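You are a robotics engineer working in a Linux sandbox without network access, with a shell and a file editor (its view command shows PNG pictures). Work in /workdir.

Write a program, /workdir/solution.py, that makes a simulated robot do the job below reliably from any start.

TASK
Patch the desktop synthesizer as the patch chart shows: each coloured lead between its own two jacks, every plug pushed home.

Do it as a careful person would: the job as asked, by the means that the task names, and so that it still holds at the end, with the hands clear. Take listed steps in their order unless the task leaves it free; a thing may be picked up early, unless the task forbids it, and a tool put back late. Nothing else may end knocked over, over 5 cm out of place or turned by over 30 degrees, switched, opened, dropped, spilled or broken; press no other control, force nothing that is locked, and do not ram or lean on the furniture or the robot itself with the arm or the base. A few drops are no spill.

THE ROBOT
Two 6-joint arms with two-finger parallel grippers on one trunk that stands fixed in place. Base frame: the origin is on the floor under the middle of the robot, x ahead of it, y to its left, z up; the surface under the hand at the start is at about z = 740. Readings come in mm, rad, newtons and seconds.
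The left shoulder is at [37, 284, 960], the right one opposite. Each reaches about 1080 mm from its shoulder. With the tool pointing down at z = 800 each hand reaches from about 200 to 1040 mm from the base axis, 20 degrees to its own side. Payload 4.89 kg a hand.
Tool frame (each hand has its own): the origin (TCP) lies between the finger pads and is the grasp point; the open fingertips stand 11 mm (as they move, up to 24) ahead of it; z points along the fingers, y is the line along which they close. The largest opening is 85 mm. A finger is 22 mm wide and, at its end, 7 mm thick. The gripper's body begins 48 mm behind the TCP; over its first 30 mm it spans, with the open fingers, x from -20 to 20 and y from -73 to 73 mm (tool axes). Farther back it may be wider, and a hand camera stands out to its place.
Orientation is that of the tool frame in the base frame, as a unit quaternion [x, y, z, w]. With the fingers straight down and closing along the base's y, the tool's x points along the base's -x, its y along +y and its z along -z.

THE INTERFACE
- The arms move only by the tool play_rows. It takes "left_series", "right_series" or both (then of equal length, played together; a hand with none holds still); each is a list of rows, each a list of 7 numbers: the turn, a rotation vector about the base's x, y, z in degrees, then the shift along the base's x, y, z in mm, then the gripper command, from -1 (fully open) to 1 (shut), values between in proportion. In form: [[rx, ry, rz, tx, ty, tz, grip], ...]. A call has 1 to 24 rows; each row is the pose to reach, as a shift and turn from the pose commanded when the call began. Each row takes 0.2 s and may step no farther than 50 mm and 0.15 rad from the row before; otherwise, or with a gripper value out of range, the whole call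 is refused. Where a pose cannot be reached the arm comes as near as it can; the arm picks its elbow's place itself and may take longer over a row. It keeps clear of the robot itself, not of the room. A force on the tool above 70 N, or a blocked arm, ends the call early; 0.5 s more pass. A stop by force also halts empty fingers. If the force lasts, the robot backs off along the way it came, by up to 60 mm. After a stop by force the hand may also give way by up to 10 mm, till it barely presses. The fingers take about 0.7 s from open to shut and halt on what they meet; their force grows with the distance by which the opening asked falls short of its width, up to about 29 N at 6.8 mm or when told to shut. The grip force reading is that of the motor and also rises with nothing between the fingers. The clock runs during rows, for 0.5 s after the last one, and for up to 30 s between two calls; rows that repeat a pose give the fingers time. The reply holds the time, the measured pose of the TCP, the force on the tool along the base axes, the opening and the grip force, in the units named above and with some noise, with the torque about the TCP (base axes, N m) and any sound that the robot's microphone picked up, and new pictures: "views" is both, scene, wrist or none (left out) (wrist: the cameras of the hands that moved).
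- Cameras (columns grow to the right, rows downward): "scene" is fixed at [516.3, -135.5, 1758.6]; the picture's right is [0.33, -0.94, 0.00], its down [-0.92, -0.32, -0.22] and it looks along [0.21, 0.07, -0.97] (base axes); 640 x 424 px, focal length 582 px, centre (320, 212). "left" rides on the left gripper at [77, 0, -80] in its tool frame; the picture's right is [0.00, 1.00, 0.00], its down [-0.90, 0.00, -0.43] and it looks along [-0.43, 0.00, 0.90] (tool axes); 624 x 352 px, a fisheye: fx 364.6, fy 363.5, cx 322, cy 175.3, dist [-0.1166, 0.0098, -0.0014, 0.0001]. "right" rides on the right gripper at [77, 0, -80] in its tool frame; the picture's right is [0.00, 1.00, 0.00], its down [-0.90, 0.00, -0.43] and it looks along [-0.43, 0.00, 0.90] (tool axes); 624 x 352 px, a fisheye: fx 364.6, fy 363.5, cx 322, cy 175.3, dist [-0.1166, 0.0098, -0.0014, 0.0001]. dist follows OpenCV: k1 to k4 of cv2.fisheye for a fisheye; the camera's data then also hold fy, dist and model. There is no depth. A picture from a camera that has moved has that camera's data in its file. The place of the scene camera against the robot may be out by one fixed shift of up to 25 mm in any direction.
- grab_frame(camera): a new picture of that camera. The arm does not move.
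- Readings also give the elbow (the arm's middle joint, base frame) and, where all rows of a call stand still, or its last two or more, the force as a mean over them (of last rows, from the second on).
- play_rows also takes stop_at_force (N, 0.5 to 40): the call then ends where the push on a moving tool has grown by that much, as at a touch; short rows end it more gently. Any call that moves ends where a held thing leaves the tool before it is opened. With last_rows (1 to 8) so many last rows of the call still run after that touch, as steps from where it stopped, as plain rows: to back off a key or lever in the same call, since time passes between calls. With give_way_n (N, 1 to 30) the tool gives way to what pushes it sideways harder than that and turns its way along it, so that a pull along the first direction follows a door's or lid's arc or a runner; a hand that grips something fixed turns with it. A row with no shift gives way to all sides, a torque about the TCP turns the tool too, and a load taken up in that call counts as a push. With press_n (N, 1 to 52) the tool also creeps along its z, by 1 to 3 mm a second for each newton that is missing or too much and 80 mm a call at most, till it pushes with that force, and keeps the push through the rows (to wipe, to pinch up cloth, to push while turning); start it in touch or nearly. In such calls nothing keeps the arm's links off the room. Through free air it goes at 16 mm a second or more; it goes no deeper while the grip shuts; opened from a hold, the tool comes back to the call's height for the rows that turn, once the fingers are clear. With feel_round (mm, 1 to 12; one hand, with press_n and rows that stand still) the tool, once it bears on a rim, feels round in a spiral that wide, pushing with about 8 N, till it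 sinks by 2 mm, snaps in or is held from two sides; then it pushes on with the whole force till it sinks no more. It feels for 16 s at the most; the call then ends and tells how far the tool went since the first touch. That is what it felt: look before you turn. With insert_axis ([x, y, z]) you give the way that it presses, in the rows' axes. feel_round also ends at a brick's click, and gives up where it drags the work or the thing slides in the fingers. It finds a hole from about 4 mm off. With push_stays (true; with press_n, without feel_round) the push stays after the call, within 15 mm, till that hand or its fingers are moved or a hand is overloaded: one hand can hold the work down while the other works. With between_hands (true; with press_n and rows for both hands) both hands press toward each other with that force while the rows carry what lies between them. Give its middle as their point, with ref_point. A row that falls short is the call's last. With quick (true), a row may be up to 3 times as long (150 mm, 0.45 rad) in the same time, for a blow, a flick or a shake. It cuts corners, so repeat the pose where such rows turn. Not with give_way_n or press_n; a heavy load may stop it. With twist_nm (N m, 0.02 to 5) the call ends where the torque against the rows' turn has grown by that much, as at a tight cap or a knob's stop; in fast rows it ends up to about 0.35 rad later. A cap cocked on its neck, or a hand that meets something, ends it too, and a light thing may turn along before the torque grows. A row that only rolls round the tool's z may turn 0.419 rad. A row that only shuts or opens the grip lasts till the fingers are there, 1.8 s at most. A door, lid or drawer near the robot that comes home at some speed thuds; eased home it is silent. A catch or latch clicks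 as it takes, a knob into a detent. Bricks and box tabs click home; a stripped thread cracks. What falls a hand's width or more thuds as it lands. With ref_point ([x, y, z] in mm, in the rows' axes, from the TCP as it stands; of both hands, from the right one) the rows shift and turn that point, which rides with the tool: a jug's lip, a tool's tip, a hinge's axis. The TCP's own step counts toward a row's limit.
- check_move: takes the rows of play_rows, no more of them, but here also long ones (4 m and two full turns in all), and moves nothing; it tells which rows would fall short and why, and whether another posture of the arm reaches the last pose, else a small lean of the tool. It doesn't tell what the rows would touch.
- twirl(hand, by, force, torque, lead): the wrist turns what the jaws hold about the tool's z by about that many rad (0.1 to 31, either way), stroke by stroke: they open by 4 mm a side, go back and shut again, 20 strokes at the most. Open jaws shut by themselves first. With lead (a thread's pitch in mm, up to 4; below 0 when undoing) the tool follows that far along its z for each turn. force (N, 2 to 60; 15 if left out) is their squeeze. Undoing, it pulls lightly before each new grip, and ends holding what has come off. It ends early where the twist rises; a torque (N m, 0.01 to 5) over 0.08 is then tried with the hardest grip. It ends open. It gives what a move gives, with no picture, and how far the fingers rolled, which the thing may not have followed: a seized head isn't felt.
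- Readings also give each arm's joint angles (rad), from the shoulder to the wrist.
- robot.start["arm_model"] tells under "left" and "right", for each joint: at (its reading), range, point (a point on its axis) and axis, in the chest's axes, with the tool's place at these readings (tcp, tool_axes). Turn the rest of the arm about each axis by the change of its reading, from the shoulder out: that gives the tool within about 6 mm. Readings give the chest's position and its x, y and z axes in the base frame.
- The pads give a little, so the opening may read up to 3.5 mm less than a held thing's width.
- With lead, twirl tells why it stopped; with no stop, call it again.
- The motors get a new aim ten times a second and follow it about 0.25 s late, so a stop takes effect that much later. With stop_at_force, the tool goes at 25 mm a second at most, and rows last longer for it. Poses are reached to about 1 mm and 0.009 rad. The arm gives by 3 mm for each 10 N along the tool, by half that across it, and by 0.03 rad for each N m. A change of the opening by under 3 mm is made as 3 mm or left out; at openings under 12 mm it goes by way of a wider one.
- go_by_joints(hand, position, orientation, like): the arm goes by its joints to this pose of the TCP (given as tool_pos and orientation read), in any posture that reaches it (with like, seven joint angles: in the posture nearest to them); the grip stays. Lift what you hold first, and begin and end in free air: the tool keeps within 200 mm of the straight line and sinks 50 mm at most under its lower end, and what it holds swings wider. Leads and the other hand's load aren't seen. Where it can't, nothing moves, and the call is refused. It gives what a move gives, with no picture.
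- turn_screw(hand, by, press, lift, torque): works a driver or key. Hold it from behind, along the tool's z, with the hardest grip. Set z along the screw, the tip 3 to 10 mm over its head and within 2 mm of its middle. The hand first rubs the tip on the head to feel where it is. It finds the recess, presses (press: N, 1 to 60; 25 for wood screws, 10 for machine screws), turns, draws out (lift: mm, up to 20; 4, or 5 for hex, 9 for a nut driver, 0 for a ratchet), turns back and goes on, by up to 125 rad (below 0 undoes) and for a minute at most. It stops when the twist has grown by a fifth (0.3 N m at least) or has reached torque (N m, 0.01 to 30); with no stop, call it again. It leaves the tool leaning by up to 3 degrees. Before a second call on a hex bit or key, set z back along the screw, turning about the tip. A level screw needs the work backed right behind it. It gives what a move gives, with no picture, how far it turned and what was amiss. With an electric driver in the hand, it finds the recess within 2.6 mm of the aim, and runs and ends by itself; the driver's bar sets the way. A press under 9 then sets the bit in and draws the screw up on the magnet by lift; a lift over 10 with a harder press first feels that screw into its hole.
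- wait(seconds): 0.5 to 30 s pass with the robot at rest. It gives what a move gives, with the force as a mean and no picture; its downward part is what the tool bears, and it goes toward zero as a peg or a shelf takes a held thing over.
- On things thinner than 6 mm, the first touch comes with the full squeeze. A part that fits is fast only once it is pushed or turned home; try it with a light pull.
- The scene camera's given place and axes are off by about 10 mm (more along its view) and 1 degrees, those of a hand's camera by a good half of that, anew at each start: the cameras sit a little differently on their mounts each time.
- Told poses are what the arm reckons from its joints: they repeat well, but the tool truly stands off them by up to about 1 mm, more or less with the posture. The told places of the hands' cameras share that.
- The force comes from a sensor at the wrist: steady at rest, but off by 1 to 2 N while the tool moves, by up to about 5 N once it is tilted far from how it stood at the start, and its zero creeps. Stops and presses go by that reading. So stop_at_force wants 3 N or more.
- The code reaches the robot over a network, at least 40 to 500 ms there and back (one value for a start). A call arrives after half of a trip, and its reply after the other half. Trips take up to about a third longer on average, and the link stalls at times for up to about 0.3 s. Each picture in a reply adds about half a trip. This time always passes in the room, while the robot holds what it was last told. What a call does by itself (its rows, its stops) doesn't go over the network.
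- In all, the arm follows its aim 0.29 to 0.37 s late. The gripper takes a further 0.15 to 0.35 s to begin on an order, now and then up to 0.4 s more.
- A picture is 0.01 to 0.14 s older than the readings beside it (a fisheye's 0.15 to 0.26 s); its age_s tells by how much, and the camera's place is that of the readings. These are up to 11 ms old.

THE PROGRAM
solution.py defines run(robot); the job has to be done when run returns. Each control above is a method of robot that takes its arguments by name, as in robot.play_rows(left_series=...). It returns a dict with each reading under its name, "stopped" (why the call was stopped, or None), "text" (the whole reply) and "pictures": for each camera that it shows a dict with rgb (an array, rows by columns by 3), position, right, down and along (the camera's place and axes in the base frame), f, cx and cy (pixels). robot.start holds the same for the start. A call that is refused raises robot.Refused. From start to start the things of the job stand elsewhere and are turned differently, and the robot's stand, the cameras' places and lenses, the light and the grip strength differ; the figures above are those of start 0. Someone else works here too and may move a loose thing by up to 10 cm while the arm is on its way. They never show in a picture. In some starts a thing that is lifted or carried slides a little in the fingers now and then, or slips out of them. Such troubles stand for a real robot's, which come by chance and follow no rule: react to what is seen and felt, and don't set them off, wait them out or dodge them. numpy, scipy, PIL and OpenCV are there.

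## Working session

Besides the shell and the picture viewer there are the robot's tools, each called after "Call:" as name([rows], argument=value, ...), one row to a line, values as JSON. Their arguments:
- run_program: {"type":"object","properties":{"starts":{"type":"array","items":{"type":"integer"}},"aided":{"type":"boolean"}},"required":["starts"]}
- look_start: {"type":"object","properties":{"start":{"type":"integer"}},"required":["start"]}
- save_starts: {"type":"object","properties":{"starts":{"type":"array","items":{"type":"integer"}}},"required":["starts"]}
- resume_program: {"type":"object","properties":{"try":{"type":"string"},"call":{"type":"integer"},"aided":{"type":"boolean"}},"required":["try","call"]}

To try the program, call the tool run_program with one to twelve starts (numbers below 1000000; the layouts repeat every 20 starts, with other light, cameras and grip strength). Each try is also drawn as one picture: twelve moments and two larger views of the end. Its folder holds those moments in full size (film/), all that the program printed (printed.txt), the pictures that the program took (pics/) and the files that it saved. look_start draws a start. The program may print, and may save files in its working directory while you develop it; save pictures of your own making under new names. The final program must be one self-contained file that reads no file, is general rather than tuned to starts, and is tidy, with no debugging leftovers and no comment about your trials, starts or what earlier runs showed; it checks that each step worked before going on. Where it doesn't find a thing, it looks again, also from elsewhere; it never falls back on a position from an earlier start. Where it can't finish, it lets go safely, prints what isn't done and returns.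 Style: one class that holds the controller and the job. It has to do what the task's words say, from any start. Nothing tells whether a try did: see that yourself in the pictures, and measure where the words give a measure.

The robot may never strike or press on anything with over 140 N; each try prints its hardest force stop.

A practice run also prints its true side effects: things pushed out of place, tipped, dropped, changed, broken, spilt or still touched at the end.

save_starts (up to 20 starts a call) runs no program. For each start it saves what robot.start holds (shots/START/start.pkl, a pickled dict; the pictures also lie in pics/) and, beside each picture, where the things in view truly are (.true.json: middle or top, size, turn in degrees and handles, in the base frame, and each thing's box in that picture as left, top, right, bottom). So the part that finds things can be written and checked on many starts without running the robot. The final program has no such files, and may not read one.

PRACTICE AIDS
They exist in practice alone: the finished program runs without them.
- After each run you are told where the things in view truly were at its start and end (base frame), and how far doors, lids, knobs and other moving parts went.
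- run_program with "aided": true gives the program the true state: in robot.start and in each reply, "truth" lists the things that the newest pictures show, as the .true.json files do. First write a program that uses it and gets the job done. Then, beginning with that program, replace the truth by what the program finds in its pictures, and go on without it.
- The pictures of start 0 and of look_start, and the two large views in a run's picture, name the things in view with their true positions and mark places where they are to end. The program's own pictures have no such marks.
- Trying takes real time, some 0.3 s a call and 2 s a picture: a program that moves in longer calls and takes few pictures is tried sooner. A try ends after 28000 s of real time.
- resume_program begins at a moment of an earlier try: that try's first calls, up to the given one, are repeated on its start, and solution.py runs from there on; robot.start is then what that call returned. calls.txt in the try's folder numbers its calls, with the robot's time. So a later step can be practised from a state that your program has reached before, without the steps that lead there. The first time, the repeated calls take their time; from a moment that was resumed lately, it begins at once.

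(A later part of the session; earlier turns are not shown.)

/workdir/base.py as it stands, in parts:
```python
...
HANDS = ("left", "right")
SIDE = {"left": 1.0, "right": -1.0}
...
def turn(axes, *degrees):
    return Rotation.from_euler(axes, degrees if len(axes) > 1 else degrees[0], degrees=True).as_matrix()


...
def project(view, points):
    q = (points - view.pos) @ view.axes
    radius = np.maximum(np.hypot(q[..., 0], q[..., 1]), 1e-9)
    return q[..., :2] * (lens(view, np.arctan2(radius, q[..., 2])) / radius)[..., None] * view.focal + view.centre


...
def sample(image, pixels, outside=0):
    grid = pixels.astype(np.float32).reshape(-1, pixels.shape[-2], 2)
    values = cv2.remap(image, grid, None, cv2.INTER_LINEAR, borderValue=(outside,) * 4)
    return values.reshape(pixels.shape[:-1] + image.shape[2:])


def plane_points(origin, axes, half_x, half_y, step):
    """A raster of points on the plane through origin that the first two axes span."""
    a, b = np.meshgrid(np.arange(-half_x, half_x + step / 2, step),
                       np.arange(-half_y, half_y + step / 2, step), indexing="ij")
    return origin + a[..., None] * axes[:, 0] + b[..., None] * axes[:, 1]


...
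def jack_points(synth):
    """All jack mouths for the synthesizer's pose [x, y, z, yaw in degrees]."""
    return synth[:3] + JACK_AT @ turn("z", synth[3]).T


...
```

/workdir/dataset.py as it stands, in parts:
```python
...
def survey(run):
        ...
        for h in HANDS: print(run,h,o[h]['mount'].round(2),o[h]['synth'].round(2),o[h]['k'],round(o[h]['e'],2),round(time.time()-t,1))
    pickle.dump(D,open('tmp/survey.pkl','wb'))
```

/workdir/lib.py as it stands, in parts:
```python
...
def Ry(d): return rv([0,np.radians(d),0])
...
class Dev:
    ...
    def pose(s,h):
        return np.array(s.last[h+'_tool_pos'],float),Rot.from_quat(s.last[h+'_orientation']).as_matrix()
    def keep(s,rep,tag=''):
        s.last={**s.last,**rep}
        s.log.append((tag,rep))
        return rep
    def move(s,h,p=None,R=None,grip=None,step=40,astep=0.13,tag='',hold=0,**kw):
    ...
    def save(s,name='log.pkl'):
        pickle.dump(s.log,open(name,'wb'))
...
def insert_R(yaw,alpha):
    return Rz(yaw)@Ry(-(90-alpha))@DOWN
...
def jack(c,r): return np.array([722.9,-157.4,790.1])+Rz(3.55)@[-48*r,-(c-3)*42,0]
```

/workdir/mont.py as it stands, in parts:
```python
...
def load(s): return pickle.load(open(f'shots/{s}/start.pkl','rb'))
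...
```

View /workdir/tmp/a.png

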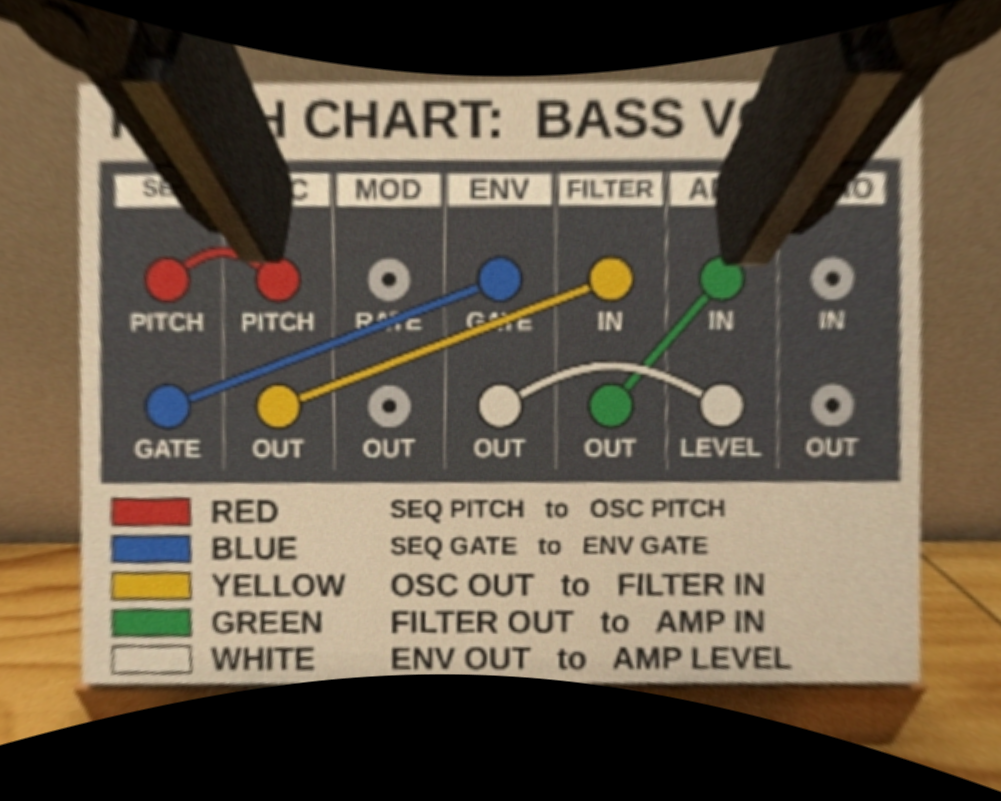

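```bash
cd /workdir; cat > t7.py <<'E'
from base import *
import pickle
D=pickle.load(open('tmp/survey.pkl','rb'))
COL={'red':(0,0,255),'blue':(255,0,0),'green':(0,160,0),'yellow':(0,200,255),'white':(200,0,200)}
ims=[]
for run,o in D.items():
    im=np.full((400,500,3),255,np.uint8)
    for g in range(-2,3): cv2.line(im,(250+g*100,0),(250+g*100,400),(220,)*3); cv2.line(im,(0,200+g*100),(500,200+g*100),(220,)*3)
    for h in HANDS:
        v=o[h]['panel'][0]; J=jack_points(o[h]['synth'])
        w=np.median(sample(v.rgb,project(v,np.vstack([J+[5,0,0],J-[5,0,0],J+[0,5,0]]))).astype(float),0)
        def feat(c):
            c=c/w; s=c.sum(-1); return np.stack([(c[...,0]-c[...,1])/s,(c[...,1]-c[...,2])/s],-1)
        def put(F,col):
            for a,b in F.reshape(-1,2): cv2.circle(im,(int(250+a*400),int(200-b*400)),1,col,-1)
        txt=[]
        for v in o[h]['leads']:
            rgb=cv2.GaussianBlur(v.rgb,(0,0),0.8)
            P=plane_points(np.array([o[h]['synth'][0]-20,o[h]['synth'][1]+SIDE[h]*300,740]),np.eye(3),100,110,9)
            c=sample(rgb,project(v,P)).astype(float).reshape(-1,3); c=c[c.sum(1)>100]; put(feat(c),(90,120,150)); wood=np.median(c,0)
        for v in o[h]['leads']:
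            rgb=cv2.GaussianBlur(v.rgb,(0,0),0.8)
            for t in o['truth']:
                n=t['name'].split()[0]
                if 'plug' in t['name'] and (n in('red','yellow'))==(h=='right'):
                    d=turn('z',t['yaw']+90); P=plane_points(np.array(t['centre'])-d[:,0]*2,d,8,2,2)
                    c=sample(rgb,project(v,P)).astype(float).reshape(-1,3)
                    if c.min(0).max()>20: put(feat(c),COL[n]); txt.append((n,np.median(c,0)))
        print(run[-8:],h,'w',w,'wood',wood,{n:c for n,c in txt})
    cv2.putText(im,run[-8:],(3,14),0,0.5,(0,0,0),1); ims.append(im)
cv2.imwrite('tmp/a.png',np.vstack([np.hstack(ims[:3]),np.hstack(ims[3:])]))
E
python3 t7.py | sed 's/array//g; s/\.,/,/g; s/\. / /g'
```

```text
_start13 left w [225  206.5 187.5] wood [215 153  77.] {'blue': ([ 57,  86, 137.]), 'green': ([ 55, 115,  55.]), 'white': ([216, 190, 163.])}
_start13 right w [198  180  162.5] wood [212 150  75.] {'red': ([186,  54,  40.]), 'yellow': ([239, 182,  54.])}
_start15 left w [205  193  177.5] wood [182 133  69.] {'blue': ([ 65,  98, 159.]), 'green': ([ 53, 111,  58.]), 'white': ([169, 154, 133.])}
_start15 right w [150  131  112.5] wood [198 140  69.] {'red': ([195,  68,  54.]), 'yellow': ([206, 151,  34.])}
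_start18 left w [202.5 190  167 ] wood [157 113  54.] {'blue': ([38, 60, 93.]), 'green': ([34, 80, 32.]), 'white': ([180, 162, 132.])}
_start18 right w [220 208 190.] wood [175 128  64.] {'red': ([168,  61,  51.]), 'yellow': ([196, 151,  42.])}
8_start3 left w [205.5 187.5 163 ] wood [169 120  60.] {'blue': ([ 62,  86, 128.]), 'green': ([ 55, 103,  71.]), 'white': ([205, 184, 153.])}
8_start3 right w [235  218  200.5] wood [184 134  69.] {'red': ([158,  43,  32.]), 'yellow': ([183, 137,  28.])}
8_start4 left w [255  252.5 221 ] wood [236 161  77.] {'blue': ([ 78, 107, 154.]), 'green': ([ 79, 149,  71.]), 'white': ([253, 227, 187.])}
8_start4 right w [169.5 156  142 ] wood [224 167  86.] {'red': ([206,  62,  47.]), 'yellow': ([242, 198,  70.])}
8_start9 left w [179.5 172  157 ] wood [199 148  76.] {'blue': ([ 96, 127, 184.]), 'green': ([ 61, 128,  66.]), 'white': ([228, 211, 182.])}
8_start9 right w [167 159 147.] wood [174 132  67.] {'red': ([186,  60,  46.]), 'yellow': ([231, 183,  37.])}
```

View /workdir/tmp/a.png

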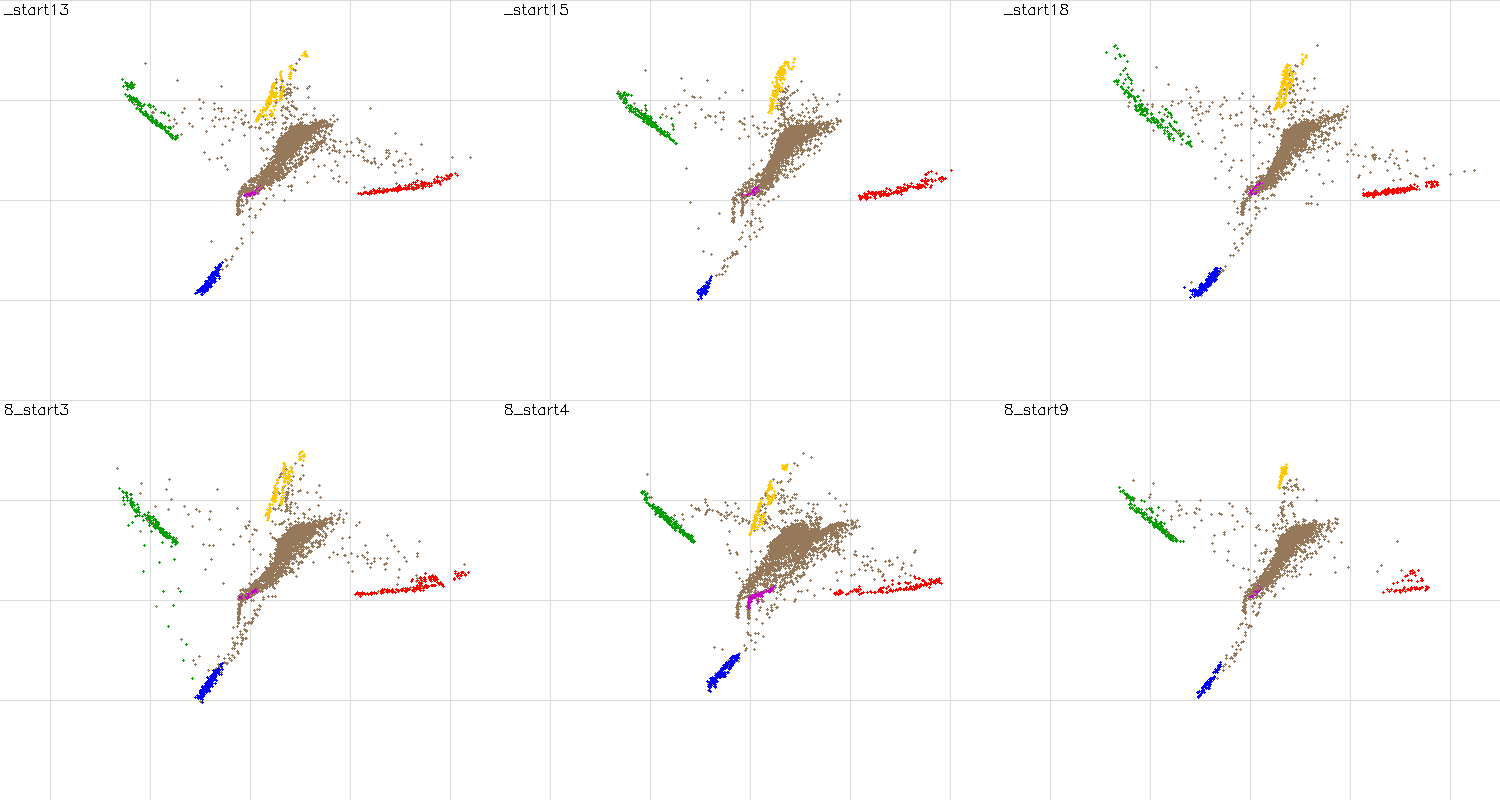

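```bash
cd /workdir; cat > solution.py <<'E'
import sys,os,time
sys.path.insert(0,'/workdir')
from lib import *
def run(robot):
    d=Dev(robot); d.grip['right']=1; d.grip['left']=-1
    import io,contextlib
    Ri=insert_R(3.5,45); tip=np.array([14.8,0,43.0]); J=jack(1,0)+[0.4,0.3,0]
    def mv(off,z,R=Ri,**k):
        with contextlib.redirect_stdout(io.StringIO()):
            return d.move('right',J+[*off,z]-R@tip,R,**k)
    def where():
        p,R=d.pose('right'); return (p+R@tip-J).round(1)
    for off,tilt in (((1,0),0),((-1,0),0),((0,1),0),((2,0),0),((-2,0),0),((0,-2),0),((3,0),0),((0,0),6),((0,0),-10)):
        R=Ry(tilt)@Ri
        r=mv(off,2,R); a=where(); f0=np.array(r['right_contact_force'])
        r=mv(off,-12,R,step=2,stop_at_force=6)
        print(off,tilt,'from',a,'to',where(),(np.array(r['right_contact_force'])-f0).round(1),bool(r['stopped']))
        mv(off,3,R)
    for off,tilt in (((3,0),0),((-3,3),5)):
        R=Ry(tilt)@Ri
        r=mv(off,2,R); a=where(); t=r['clock']
        r=d.keep(robot.play_rows(right_series=[[0,0,0,0,0,0,1]]*3,press_n=18,feel_round=6,insert_axis=[0,0,-1],views='wrist'))
        print('feel',off,tilt,a,where(),r['clock']-t,r['right_contact_force'],r['stopped'],{k:v for k,v in r.items() if not k.startswith(('left','right','chest','text','pict','truth'))})
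        print([t for t in r['truth'] if 'red mini' in t['name']][1])
        p,R1=d.pose('right')
        r=d.keep(robot.play_rows(right_series=[[0,0,0,0,0,0,1]]*2)); print('still',where(),r['right_contact_force'])
        r=d.keep(robot.play_rows(right_series=[[0,0,0,0,0,10*i,1] for i in (1,2,3,4)],views='wrist')); print('up40',where(),r['right_contact_force'])
        print([t for t in r['truth'] if 'red mini' in t['name']][1])
E
```

```text
(no output)
```

Call:
resume_program(try="005_start0", call=13, aided=true)

```text
start 0: the program ran to its end; ended at 108 s after 35 calls; force stops 0; side effects: synth red lead b is still touched; picture: runs/009_start0/film.png
truly, at the start (base frame, mm): red synth lead middle [783.0, -330.0, 742.0]; red mini plug middle [665.0, -354.0, 746.0], turned 111.0 degrees; red mini plug middle [680.0, -391.0, 746.0], turned 111.0 degrees; blue synth lead middle [722.0, 114.0, 742.0]; blue mini plug middle [607.0, 131.0, 746.0], turned 82.0 degrees; blue mini plug middle [602.0, 91.0, 746.0], turned 82.0 degrees; yellow synth lead middle [836.0, -480.0, 742.0]; yellow mini plug middle [725.0, -435.0, 746.0], turned 77.0 degrees; yellow mini plug middle [716.0, -474.0, 746.0], turned 77.0 degrees; green synth lead middle [800.0, 68.0, 742.0]; green mini plug middle [681.0, 86.0, 746.0], turned 91.0 degrees; green mini plug middle [682.0, 46.0, 746.0], turned 91.0 degrees; white synth lead middle [726.0, 255.0, 742.0]; white mini plug middle [607.0, 248.0, 746.0], turned 103.0 degrees; white mini plug middle [616.0, 209.0, 746.0], turned 103.0 degrees; valve middle [611.0, 370.0, 791.0], turned -90.0 degrees
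truly, at the end (base frame, mm): red synth lead middle [723.0, -200.0, 827.0]; red mini plug middle [724.0, -379.0, 755.0], turned 123.0 degrees; red mini plug middle [723.0, -69.0, 848.0], turned 101.0 degrees; blue synth lead middle [722.0, 114.0, 742.0]; blue mini plug middle [607.0, 131.0, 746.0], turned 82.0 degrees; blue mini plug middle [602.0, 91.0, 746.0], turned 82.0 degrees; yellow synth lead middle [836.0, -480.0, 742.0]; yellow mini plug middle [725.0, -435.0, 746.0], turned 77.0 degrees; yellow mini plug middle [716.0, -474.0, 746.0], turned 77.0 degrees; green synth lead middle [800.0, 68.0, 742.0]; green mini plug middle [681.0, 86.0, 746.0], turned 91.0 degrees; green mini plug middle [682.0, 46.0, 746.0], turned 91.0 degrees; white synth lead middle [726.0, 255.0, 742.0]; white mini plug middle [607.0, 248.0, 746.0], turned 103.0 degrees; white mini plug middle [616.0, 209.0, 746.0], turned 103.0 degrees; desktop synthesizer middle [735.0, -156.0, 772.0], turned -86.0 degrees
(1, 0) 0 from [1.8 0.2 1.9] to [ 1.4  0.1 -0.5] [0.  0.1 0. ] True
(-1, 0) 0 from [-1.2 -0.1  2.8] to [-0.9 -0.1  0.8] [0.5 0.  1.3] True
(0, 1) 0 from [-0.   0.4  2.6] to [-0.1  0.4 -4.9] [ 0.5 -0.2 -2.3] True
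(2, 0) 0 from [2.3 0.2 1.3] to [2.1 0.  0.5] [-0.6  0.7  0. ] True
(-2, 0) 0 from [-1.8 -0.6  2. ] to [-1.5 -0.3  0.1] [0.1 0.1 0.3] True
(0, -2) 0 from [ 0.3 -2.   2.3] to [-0.1 -1.8  0.4] [ 0.  -0.1  0.5] True
(3, 0) 0 from [3.1 0.9 2.2] to [3.  0.8 0.6] [0.9 0.2 0.6] True
(0, 0) 6 from [0.6 0.2 2.1] to [0.2 0.5 0.1] [-0.3  0.8 -0.5] True
(0, 0) -10 from [ 0.2 -0.2  1.9] to [-0.1 -0.3 -0.9] [ 0.  -0.3  0.3] True
feel (3, 0) 0 [ 2.6 -0.2  1.3] [ 8.3 -1.2 -3.7] 17.400000000000006 [-3.2, 0.9, 5.2] None {'stopped': None, 'clock': 82.7, 'the right tool went since the first touch': [5.5, -1.1, -4.3]}
{'name': 'red mini plug', 'centre': [726.0, -74.0, 813.0], 'size': [12.0, 12.0, 48.0], 'yaw': 102.0, 'tilt': 12, 'foot_top_z': [789.0, 838.0]}
still [ 8.4 -1.4 -3.7] [-3.4, 0.5, 5.4]
up40 [ 7.4 -4.  31.7] [-3.1, -3.1, -3.3]
{'name': 'red mini plug', 'centre': [726.0, -77.0, 849.0], 'size': [12.0, 12.0, 48.0], 'yaw': 102.0, 'tilt': 11, 'foot_top_z': [824.0, 873.0]}
feel (-3, 3) 5 [-2.2  3.5  1.5] [ 1.7  7.1 -8. ] 17.700000000000003 [-6.3, -0.4, 6.0] None {'stopped': None, 'clock': 104.5, 'the right tool went since the first touch': [3.9, 3.8, -4.9]}
{'name': 'red mini plug', 'centre': [722.0, -66.0, 812.0], 'size': [12.0, 12.0, 48.0], 'yaw': 101.0, 'tilt': 19, 'foot_top_z': [788.0, 837.0]}
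still [ 1.8  7.  -8. ] [-6.2, -0.4, 5.8]
up40 [ 1.7  4.6 27.2] [-2.9, -2.2, -3.2]
{'name': 'red mini plug', 'centre': [723.0, -69.0, 848.0], 'size': [12.0, 12.0, 48.0], 'yaw': 101.0, 'tilt': 19, 'foot_top_z': [823.0, 873.0]}
```

```bash
cd /workdir; d=$(ls -dt runs/* | head -1); echo $d; head -9 $d/printed.txt
```

```text
runs/009_start0
(1, 0) 0 from [1.8 0.2 1.9] to [ 1.4  0.1 -0.5] [0.  0.1 0. ] True
(-1, 0) 0 from [-1.2 -0.1  2.8] to [-0.9 -0.1  0.8] [0.5 0.  1.3] True
(0, 1) 0 from [-0.   0.4  2.6] to [-0.1  0.4 -4.9] [ 0.5 -0.2 -2.3] True
(2, 0) 0 from [2.3 0.2 1.3] to [2.1 0.  0.5] [-0.6  0.7  0. ] True
(-2, 0) 0 from [-1.8 -0.6  2. ] to [-1.5 -0.3  0.1] [0.1 0.1 0.3] True
(0, -2) 0 from [ 0.3 -2.   2.3] to [-0.1 -1.8  0.4] [ 0.  -0.1  0.5] True
(3, 0) 0 from [3.1 0.9 2.2] to [3.  0.8 0.6] [0.9 0.2 0.6] True
(0, 0) 6 from [0.6 0.2 2.1] to [0.2 0.5 0.1] [-0.3  0.8 -0.5] True
(0, 0) -10 from [ 0.2 -0.2  1.9] to [-0.1 -0.3 -0.9] [ 0.  -0.3  0.3] True
```

```bash
cd /workdir; cat > solution.py <<'E'
import sys,os,time
sys.path.insert(0,'/workdir')
from lib import *
def run(robot):
    d=Dev(robot)
    Ri=insert_R(3.5,45); tip=np.array([14.8,0,43.0]); J=jack(1,0)+[0.4,0.3,0]
    cmd=np.array([0,0,4.])-[0.4,0.3,0]; Rc=[np.eye(3)]
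    def where():
        p,R=d.pose('right'); return (p+R@tip-J).round(1)
    def go(pts,tilt=0,**k):
        nonlocal cmd
        w=Rot.from_matrix(Ry(tilt)@Rc[0].T).as_rotvec(); Rc[0]=Ry(tilt)
        rows=[[*map(float,np.degrees(w)),*map(float,np.array(p)-cmd),1] for p in pts]; cmd=np.array(pts[-1],float)
        return d.keep(robot.play_rows(right_series=rows,ref_point=[float(x) for x in d.pose('right')[1]@tip],**k))
    def peck(x,y,tilt=0,**k):
        r=go([[cmd[0],cmd[1],2.5],[x,y,2.5],[x,y,2.5],[x,y,0.5],[x,y,-1.5],[x,y,-3]],tilt,**k)
        t=[t for t in r.get('truth',[]) if 'red mini' in t['name']]
        print((x,y,tilt),where(),r['right_contact_force'],r['stopped'],r['clock'],t[1]['tilt'] if t else '')
    peck(-3.5,0,views='wrist')
    for x in (-2,-1.6,-1.2,-0.8,-0.4,0,0.4,0.8,1.2,1.6,2.0): peck(x,0)
    peck(0,-3.5,views='wrist')
    for y in (-1.6,-1.2,-0.8,-0.4,0.4,0.8,1.2,1.6): peck(0,y)
    peck(0,0,views='wrist')
    for tilt in (4,8,-4,-8):
        go([[0,0,2.5]]*2,tilt/2)
        for x in (-0.7,0,0.7): peck(x,0,tilt)
        r=go([[0,0,2.5],[0,0,2.5],[0,0,-1],[0,0,-4],[0,0,-7]],tilt,views='wrist'); print('deep',where(),r['right_contact_force'],[t for t in r['truth'] if 'red mini' in t['name']][1]['tilt'])
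        go([[0,0,2.5]]*2,tilt); go([[0,0,2.5]]*2,tilt/2); go([[0,0,2.5]]*2,0)
    d.save()
E
```

```text
(no output)
```

Call:
resume_program(try="005_start0", call=13, aided=true)

```text
start 0: the program ran to its end; ended at 127 s after 54 calls; force stops 0; side effects: synth red lead b is still touched; picture: runs/010_start0/film.png
truly, at the start (base frame, mm): red synth lead middle [783.0, -330.0, 742.0]; red mini plug middle [665.0, -354.0, 746.0], turned 111.0 degrees; red mini plug middle [680.0, -391.0, 746.0], turned 111.0 degrees; blue synth lead middle [722.0, 114.0, 742.0]; blue mini plug middle [607.0, 131.0, 746.0], turned 82.0 degrees; blue mini plug middle [602.0, 91.0, 746.0], turned 82.0 degrees; yellow synth lead middle [836.0, -480.0, 742.0]; yellow mini plug middle [725.0, -435.0, 746.0], turned 77.0 degrees; yellow mini plug middle [716.0, -474.0, 746.0], turned 77.0 degrees; green synth lead middle [800.0, 68.0, 742.0]; green mini plug middle [681.0, 86.0, 746.0], turned 91.0 degrees; green mini plug middle [682.0, 46.0, 746.0], turned 91.0 degrees; white synth lead middle [726.0, 255.0, 742.0]; white mini plug middle [607.0, 248.0, 746.0], turned 103.0 degrees; white mini plug middle [616.0, 209.0, 746.0], turned 103.0 degrees; valve middle [611.0, 370.0, 791.0], turned -90.0 degrees
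truly, at the end (base frame, mm): red synth lead middle [721.0, -203.0, 817.0]; red mini plug middle [722.0, -378.0, 755.0], turned 140.0 degrees; red mini plug middle [718.0, -74.0, 816.0], turned 102.0 degrees; blue synth lead middle [722.0, 114.0, 742.0]; blue mini plug middle [607.0, 131.0, 746.0], turned 82.0 degrees; blue mini plug middle [602.0, 91.0, 746.0], turned 82.0 degrees; yellow synth lead middle [836.0, -480.0, 742.0]; yellow mini plug middle [725.0, -435.0, 746.0], turned 77.0 degrees; yellow mini plug middle [716.0, -474.0, 746.0], turned 77.0 degrees; green synth lead middle [800.0, 68.0, 742.0]; green mini plug middle [681.0, 86.0, 746.0], turned 91.0 degrees; green mini plug middle [682.0, 46.0, 746.0], turned 91.0 degrees; white synth lead middle [726.0, 255.0, 742.0]; white mini plug middle [607.0, 248.0, 746.0], turned 103.0 degrees; white mini plug middle [616.0, 209.0, 746.0], turned 103.0 degrees; desktop synthesizer middle [735.0, -156.0, 772.0], turned -86.0 degrees
(-3.5, 0, 0) [-2.4 -0.3  0.8] [-4.1, -3.8, 4.5] None 32.1 1
(-2, 0, 0) [-1.4  0.1 -2.3] [-3.0, -2.9, -1.1] None 34.3 3
(-1.6, 0, 0) [-1.6  0.  -2.1] [-2.9, -3.0, -1.2] None 36.3 3
(-1.2, 0, 0) [-1.2  0.2 -2.2] [-3.5, -1.7, -1.0] None 38.3 2
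(-0.8, 0, 0) [-0.8 -0.2 -2.1] [-4.3, -2.5, -1.2] None 40.3 2
(-0.4, 0, 0) [-0.4 -0.1 -2.5] [-4.2, -3.2, -0.6] None 42.5 1
(0, 0, 0) [ 0.6 -0.3 -0.3] [-3.9, -3.5, 1.7] None 44.5 1
(0.4, 0, 0) [-0.1  0.1 -2.3] [-4.2, -2.5, -1.4] None 46.5 1
(0.8, 0, 0) [ 0.8  0.1 -2. ] [-6.0, -3.1, 0.5] None 48.6 1
(1.2, 0, 0) [ 1.8 -0.3 -0.4] [-4.5, -2.6, 1.9] None 50.6 1
(1.6, 0, 0) [ 1.7  0.1 -2.3] [-4.2, -3.1, -0.9] None 52.6 3
(2.0, 0, 0) [ 2.1  0.1 -2.4] [-4.2, -1.5, -0.5] None 54.6 4
(0, -3.5, 0) [ 0.8 -4.1  0.5] [-3.8, -3.1, 2.9] None 56.7 4
(0, -1.6, 0) [ 0.2 -2.   0.4] [-4.0, -3.5, 3.0] None 58.8 4
(0, -1.2, 0) [ 0.7 -1.8  0.4] [-2.9, -2.6, 2.9] None 60.9 4
(0, -0.8, 0) [ 1.2 -0.3 -0.5] [-2.2, -2.3, 1.7] None 62.9 4
(0, -0.4, 0) [ 0.9 -0.3 -0.5] [-2.4, -2.1, 1.2] None 64.9 3
(0, 0.4, 0) [ 1.2  0.2 -2.5] [-2.0, -2.7, 0.0] None 66.9 2
(0, 0.8, 0) [ 0.5  0.1 -2.3] [-3.2, -3.6, -1.1] None 69.0 1
(0, 1.2, 0) [ 0.9  0.5 -1.7] [-1.7, -4.1, -1.2] None 71.0 1
(0, 1.6, 0) [ 0.4  0.4 -1.7] [-2.5, -4.9, -0.4] None 73.0 1
(0, 0, 0) [ 0.5  0.2 -1.9] [-2.7, -1.8, -1.2] None 75.1 1
(-0.7, 0, 4) [ 0.2  0.2 -1.7] [-1.5, -1.1, 0.2] None 78.5 4
(0, 0, 4) [ 0.2  0.1 -1.9] [-2.9, -0.5, -0.5] None 80.5 4
(0.7, 0, 4) [ 1.1 -0.1 -0.8] [-4.3, -1.8, 2.2] None 82.5 4
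deep [ 0.7  0.1 -3.7] [-3.2, -2.7, 3.1] 5
(-0.7, 0, 8) [ 0.5  0.2 -1.5] [-0.9, -0.3, 0.6] None 91.4 8
(0, 0, 8) [ 0.5  0.3 -2. ] [-1.8, -1.4, -0.5] None 93.4 9
(0.7, 0, 8) [ 1.  -0.4 -0.9] [-3.8, -2.4, 1.4] None 95.5 9
deep [ 1.3  0.1 -2.8] [-2.8, -2.4, 5.0] 10
(-0.7, 0, -4) [ 0.2  0.  -2.5] [-1.3, -2.0, -0.9] None 104.4 4
(0, 0, -4) [ 0.1  0.  -2.5] [-3.1, -2.8, -1.3] None 106.4 4
(0.7, 0, -4) [ 0.5 -0.1 -2.1] [-5.4, -2.2, -2.1] None 108.4 3
deep [ 0.5 -0.1 -4. ] [-4.5, -3.6, 2.5] 4
(-0.7, 0, -8) [ 0.6 -0.  -2.1] [-2.7, -3.3, -2.2] None 117.4 8
(0, 0, -8) [ 0.  -0.1 -2.3] [-5.2, -1.8, -1.7] None 119.5 8
(0.7, 0, -8) [ 1.  -0.4 -0.7] [-4.8, -3.6, 0.3] None 121.5 8
deep [ 0.9  0.1 -3.6] [-4.3, -3.5, 2.3] 7
```

```bash
cd /workdir; d=$(ls -dt runs/* | head -1); echo $d; head -14 $d/printed.txt; python3 - <<E
import cv2,glob,numpy as np
fs=['runs/005_start0/pics/011_right.png','runs/005_start0/pics/014_right.png','runs/005_start0/pics/015_right.png']+sorted(glob.glob('$d/pics/*right.png'))[-7:-4]
ims=[cv2.resize((255*(cv2.imread(f)[150:330,265:345]/255.)**0.7).astype(np.uint8),None,fx=3.5,fy=3.5,interpolation=cv2.INTER_CUBIC) for f in fs]
cv2.imwrite('tmp/a.png',np.hstack(ims))
E
```

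```text
runs/010_start0
(-3.5, 0, 0) [-2.4 -0.3  0.8] [-4.1, -3.8, 4.5] None 32.1 1
(-2, 0, 0) [-1.4  0.1 -2.3] [-3.0, -2.9, -1.1] None 34.3 3
(-1.6, 0, 0) [-1.6  0.  -2.1] [-2.9, -3.0, -1.2] None 36.3 3
(-1.2, 0, 0) [-1.2  0.2 -2.2] [-3.5, -1.7, -1.0] None 38.3 2
(-0.8, 0, 0) [-0.8 -0.2 -2.1] [-4.3, -2.5, -1.2] None 40.3 2
(-0.4, 0, 0) [-0.4 -0.1 -2.5] [-4.2, -3.2, -0.6] None 42.5 1
(0, 0, 0) [ 0.6 -0.3 -0.3] [-3.9, -3.5, 1.7] None 44.5 1
(0.4, 0, 0) [-0.1  0.1 -2.3] [-4.2, -2.5, -1.4] None 46.5 1
(0.8, 0, 0) [ 0.8  0.1 -2. ] [-6.0, -3.1, 0.5] None 48.6 1
(1.2, 0, 0) [ 1.8 -0.3 -0.4] [-4.5, -2.6, 1.9] None 50.6 1
(1.6, 0, 0) [ 1.7  0.1 -2.3] [-4.2, -3.1, -0.9] None 52.6 3
(2.0, 0, 0) [ 2.1  0.1 -2.4] [-4.2, -1.5, -0.5] None 54.6 4
(0, -3.5, 0) [ 0.8 -4.1  0.5] [-3.8, -3.1, 2.9] None 56.7 4
(0, -1.6, 0) [ 0.2 -2.   0.4] [-4.0, -3.5, 3.0] None 58.8 4
```

View /workdir/tmp/a.png

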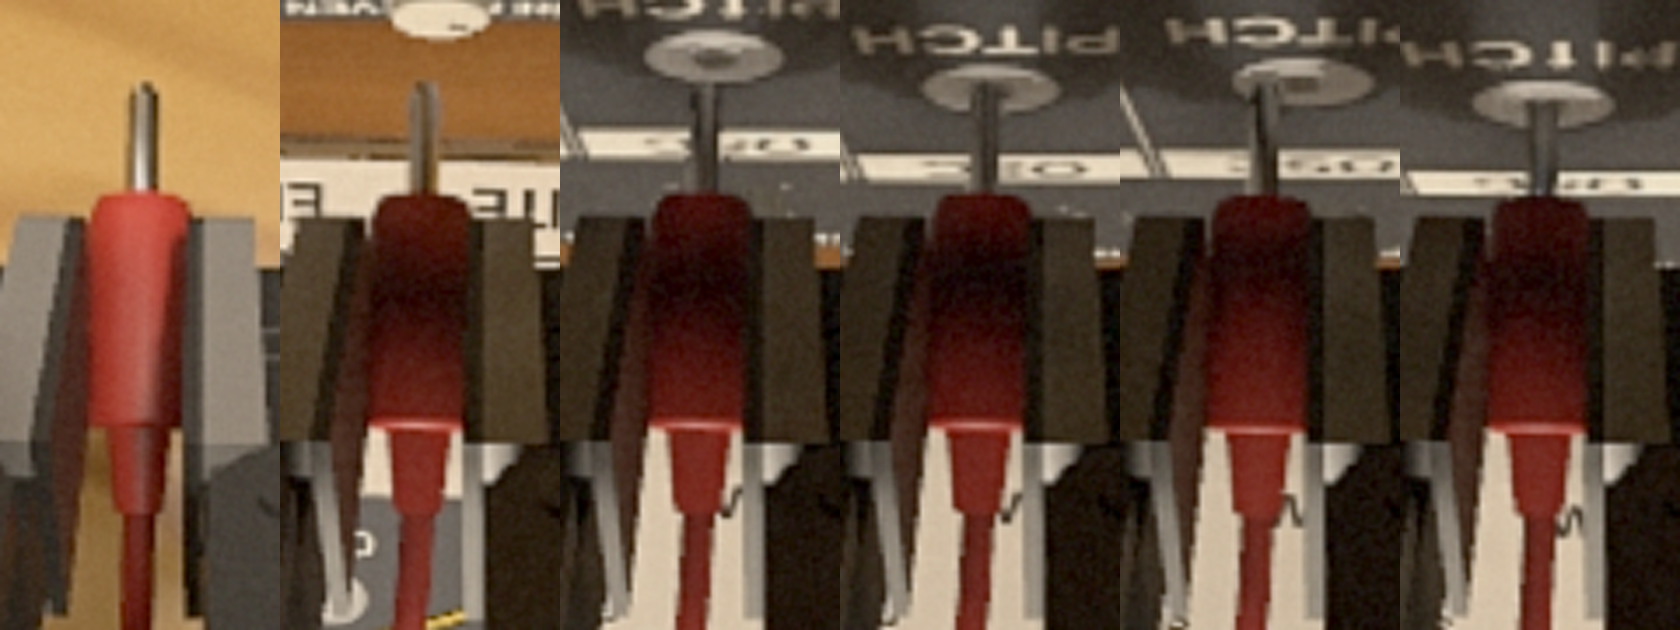

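```bash
cd /workdir; ls; cat base.py
```

```text
__pycache__
base.py
cam.py
dataset.py
lib.py
mont.py
mt.py
pics
runs
shots
solution.py
start0
stats.py
t1.py
t2.py
t3.py
t4.py
t5.py
t6.py
t7.py
tmp
from types import SimpleNamespace

import cv2
import numpy as np
from scipy.optimize import least_squares
from scipy.spatial.transform import Rotation

HANDS = ("left", "right")
SIDE = {"left": 1.0, "right": -1.0}
UP = np.array([0.0, 0.0, 1.0])
TOOL_DOWN = np.diag([-1.0, 1.0, -1.0])
CAMERA_AT = np.array([77.0, 0.0, -80.0])
CAMERA_AXES = Rotation.from_euler("YZ", [-25.5, 90], degrees=True).as_matrix()

JACKS = [(column, row) for column in range(7) for row in range(2)]
JACK_AT = np.array([[-12.0 - 48.0 * row, 42.0 * (3 - column), 0.0] for column, row in JACKS])
SYNTH_HEIGHT = 50.0


def unit(v):
    v = np.asarray(v, float)
    return v / np.maximum(np.linalg.norm(v, axis=-1, keepdims=True), 1e-9)


def turn(axes, *degrees):
    return Rotation.from_euler(axes, degrees if len(axes) > 1 else degrees[0], degrees=True).as_matrix()


def from_rotvec(v):
    return Rotation.from_rotvec(v).as_matrix()


def rotvec(matrix):
    return Rotation.from_matrix(matrix).as_rotvec()


def make_view(name, picture):
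    """A picture with its camera's told pose and lens."""
    u, _, vt = np.linalg.svd(np.array([picture["right"], picture["down"], picture["along"]], float).T)
    return SimpleNamespace(
        name=name, rgb=picture["rgb"], pos=np.array(picture["position"], float), axes=u @ vt,
        focal=np.array([picture["f"], picture.get("fy", picture["f"])]),
        centre=np.array([picture["cx"], picture["cy"]]),
        dist=picture["dist"] if picture.get("model") == "fisheye" else None)


def remounted(view, mount):
    """The view with its camera shifted (mm) and turned (degrees) on its mount."""
    return SimpleNamespace(**{**vars(view), "pos": view.pos + view.axes @ mount[:3],
                              "axes": view.axes @ from_rotvec(np.radians(mount[3:]))})


def lens(view, angle):
    if view.dist is None:
        return np.tan(np.minimum(angle, 1.4))
    k, t = view.dist, np.minimum(angle, 1.4) ** 2
    return angle * (1 + t * (k[0] + t * (k[1] + t * (k[2] + t * k[3]))))


def project(view, points):
    q = (points - view.pos) @ view.axes
    radius = np.maximum(np.hypot(q[..., 0], q[..., 1]), 1e-9)
    return q[..., :2] * (lens(view, np.arctan2(radius, q[..., 2])) / radius)[..., None] * view.focal + view.centre


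def rays(view, pixels):
    m = (np.asarray(pixels, float) - view.centre) / view.focal
    angles = np.linspace(0, 1.4, 500)
    angle = np.interp(np.linalg.norm(m, axis=-1), lens(view, angles), angles)[..., None]
    return np.concatenate([unit(m) * np.sin(angle), np.cos(angle)], -1) @ view.axes.T


def sample(image, pixels, outside=0):
    grid = pixels.astype(np.float32).reshape(-1, pixels.shape[-2], 2)
    values = cv2.remap(image, grid, None, cv2.INTER_LINEAR, borderValue=(outside,) * 4)
    return values.reshape(pixels.shape[:-1] + image.shape[2:])


def plane_points(origin, axes, half_x, half_y, step):
    """A raster of points on the plane through origin that the first two axes span."""
    a, b = np.meshgrid(np.arange(-half_x, half_x + step / 2, step),
                       np.arange(-half_y, half_y + step / 2, step), indexing="ij")
    return origin + a[..., None] * axes[:, 0] + b[..., None] * axes[:, 1]


def ring_response(view, points, step):
    """How much each raster point looks like the middle of a jack's bright ring."""
    grey = sample(np.log(view.rgb.mean(2, dtype=np.float32) + 10), project(view, points), 3.5)
    radius = np.hypot(*np.meshgrid(*[np.arange(-int(11 / step), int(11 / step) + 1) * step] * 2))
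    ring = (np.clip((8.0 - radius) / step + 0.5, 0, 1) * np.clip((radius - 2.2) / step + 0.5, 0, 1)).astype(np.float32)
    ring -= ring.mean()
    mean = cv2.blur(grey, ring.shape)
    spread = np.sqrt(np.maximum(cv2.blur(grey * grey, ring.shape) - mean * mean, 0.01))
    return cv2.filter2D(grey, -1, ring) / (spread * ring.std() * ring.size)


def peaks(response, points, window, least):
    """Local maxima of a raster, placed to a fraction of its step."""
    top = (response >= cv2.dilate(response, np.ones((window, window), np.uint8))) & (response > least)
    top[[0, -1]] = top[:, [0, -1]] = False
    i, j = np.nonzero(top)
    found = points[i, j]
    for di, dj in ((1, 0), (0, 1)):
        before, at, after = response[i - di, j - dj], response[i, j], response[i + di, j + dj]
        found = found + ((before - after) / (2 * (before + after - 2 * at) - 1e-9))[:, None] * (points[di, dj] - points[0, 0])
    return found, response[i, j]


def jack_points(synth):
    """All jack mouths for the synthesizer's pose [x, y, z, yaw in degrees]."""
    return synth[:3] + JACK_AT @ turn("z", synth[3]).T


def find_synth(view, around, reach):
    """Search a view for the grid of jacks; gives how many jacks support it, and the pose."""
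    points = plane_points(around, np.eye(3), *reach, 1.5)
    rings, _ = peaks(ring_response(view, points, 1.5), points, 11, 0.7)
    if len(rings) < 4:
        return 0, None
    grey = view.rgb.mean(2, dtype=np.float32)
    best = (0, None)
    gaps = rings[:, None] - rings[None]
    for a, b in zip(*np.nonzero(abs(np.linalg.norm(gaps, axis=2) - 42) < 3)):
        yaw = np.degrees(np.arctan2(-gaps[a, b, 0], gaps[a, b, 1]))
        for offset in JACK_AT if abs(yaw) < 60 else ():
            synth = np.append(rings[a] - turn("z", yaw) @ offset, yaw)
            for _ in range(2):
                distance = np.linalg.norm(jack_points(synth)[:, None] - rings, axis=2)
                hit = distance.min(1) < 7
                if hit.sum() < 4:
                    break
                model, seen = JACK_AT[hit] @ [1, 1j, 0], rings[distance.argmin(1)[hit]] @ [1, 1j, 0]
                spin = np.angle(np.vdot(model - model.mean(), seen - seen.mean()))
                middle = seen.mean() - model.mean() * np.exp(1j * spin)
                synth = np.array([middle.real, middle.imag, around[2], np.degrees(spin)])
            else:
                # The bright name strip behind the far row and the dark panel before it fix the row and column.
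                strip, panel = (sample(grey, project(view, jack_points(synth)[::2] + turn("z", synth[3]) @ [x, y, 0]))
                                for x, y in ((33, 15), (16, 12)))
                support = hit.sum() + 0.5 * np.sum(strip > 1.5 * panel + 5)
                if support > best[0]:
                    best = (support, synth)
    return best


def jack_sightings(view, synth):
    """Indices and pixels of the jacks that a view shows near where they are expected."""
    points = plane_points(synth[:3] + turn("z", synth[3]) @ [-36, 0, 0], turn("z", synth[3]), 54, 156, 0.5)
    rings, _ = peaks(ring_response(view, points, 0.5), points, 21, 0.82)
    if not len(rings):
        return np.zeros(0, int), np.zeros((0, 2))
    distance = np.linalg.norm(jack_points(synth)[:, None] - rings, axis=2)
    index = np.flatnonzero(distance.min(1) < 17)
    return index, project(view, rings[distance.argmin(1)[index]])


def gaze(eye, target, yaw):
    """Tool pose that puts the hand camera at eye, looking at target, the hand facing yaw."""
    along = unit(np.asarray(target, float) - eye)
    right = turn("z", yaw)[:, 1]
    right = unit(right - along * (right @ along))
    axes = np.array([right, np.cross(along, right), along]).T @ CAMERA_AXES.T
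    return eye - axes @ CAMERA_AT, axes


def calibrate(views, synth):
    """The camera's true seat on the hand, and the synthesizer's pose, from several views of its jacks."""
    mount = np.zeros(6)
    for _ in range(2):
        seen = [(view, *jack_sightings(remounted(view, mount), synth)) for view in views]

        def misfit(x):
            jacks = jack_points(x[6:])
            errors = [(project(remounted(view, x[:6]), jacks[index]) - pixels).ravel() for view, index, pixels in seen]
            return np.concatenate(errors + [x[:3] / 30, x[3:6] / 3])

        fit = least_squares(misfit, np.concatenate([mount, synth]), loss="soft_l1", f_scale=0.3)
        mount, synth = fit.x[:6], fit.x[6:]
    return mount, synth, min(len(index) for _, index, _ in seen), np.median(abs(fit.fun))
```

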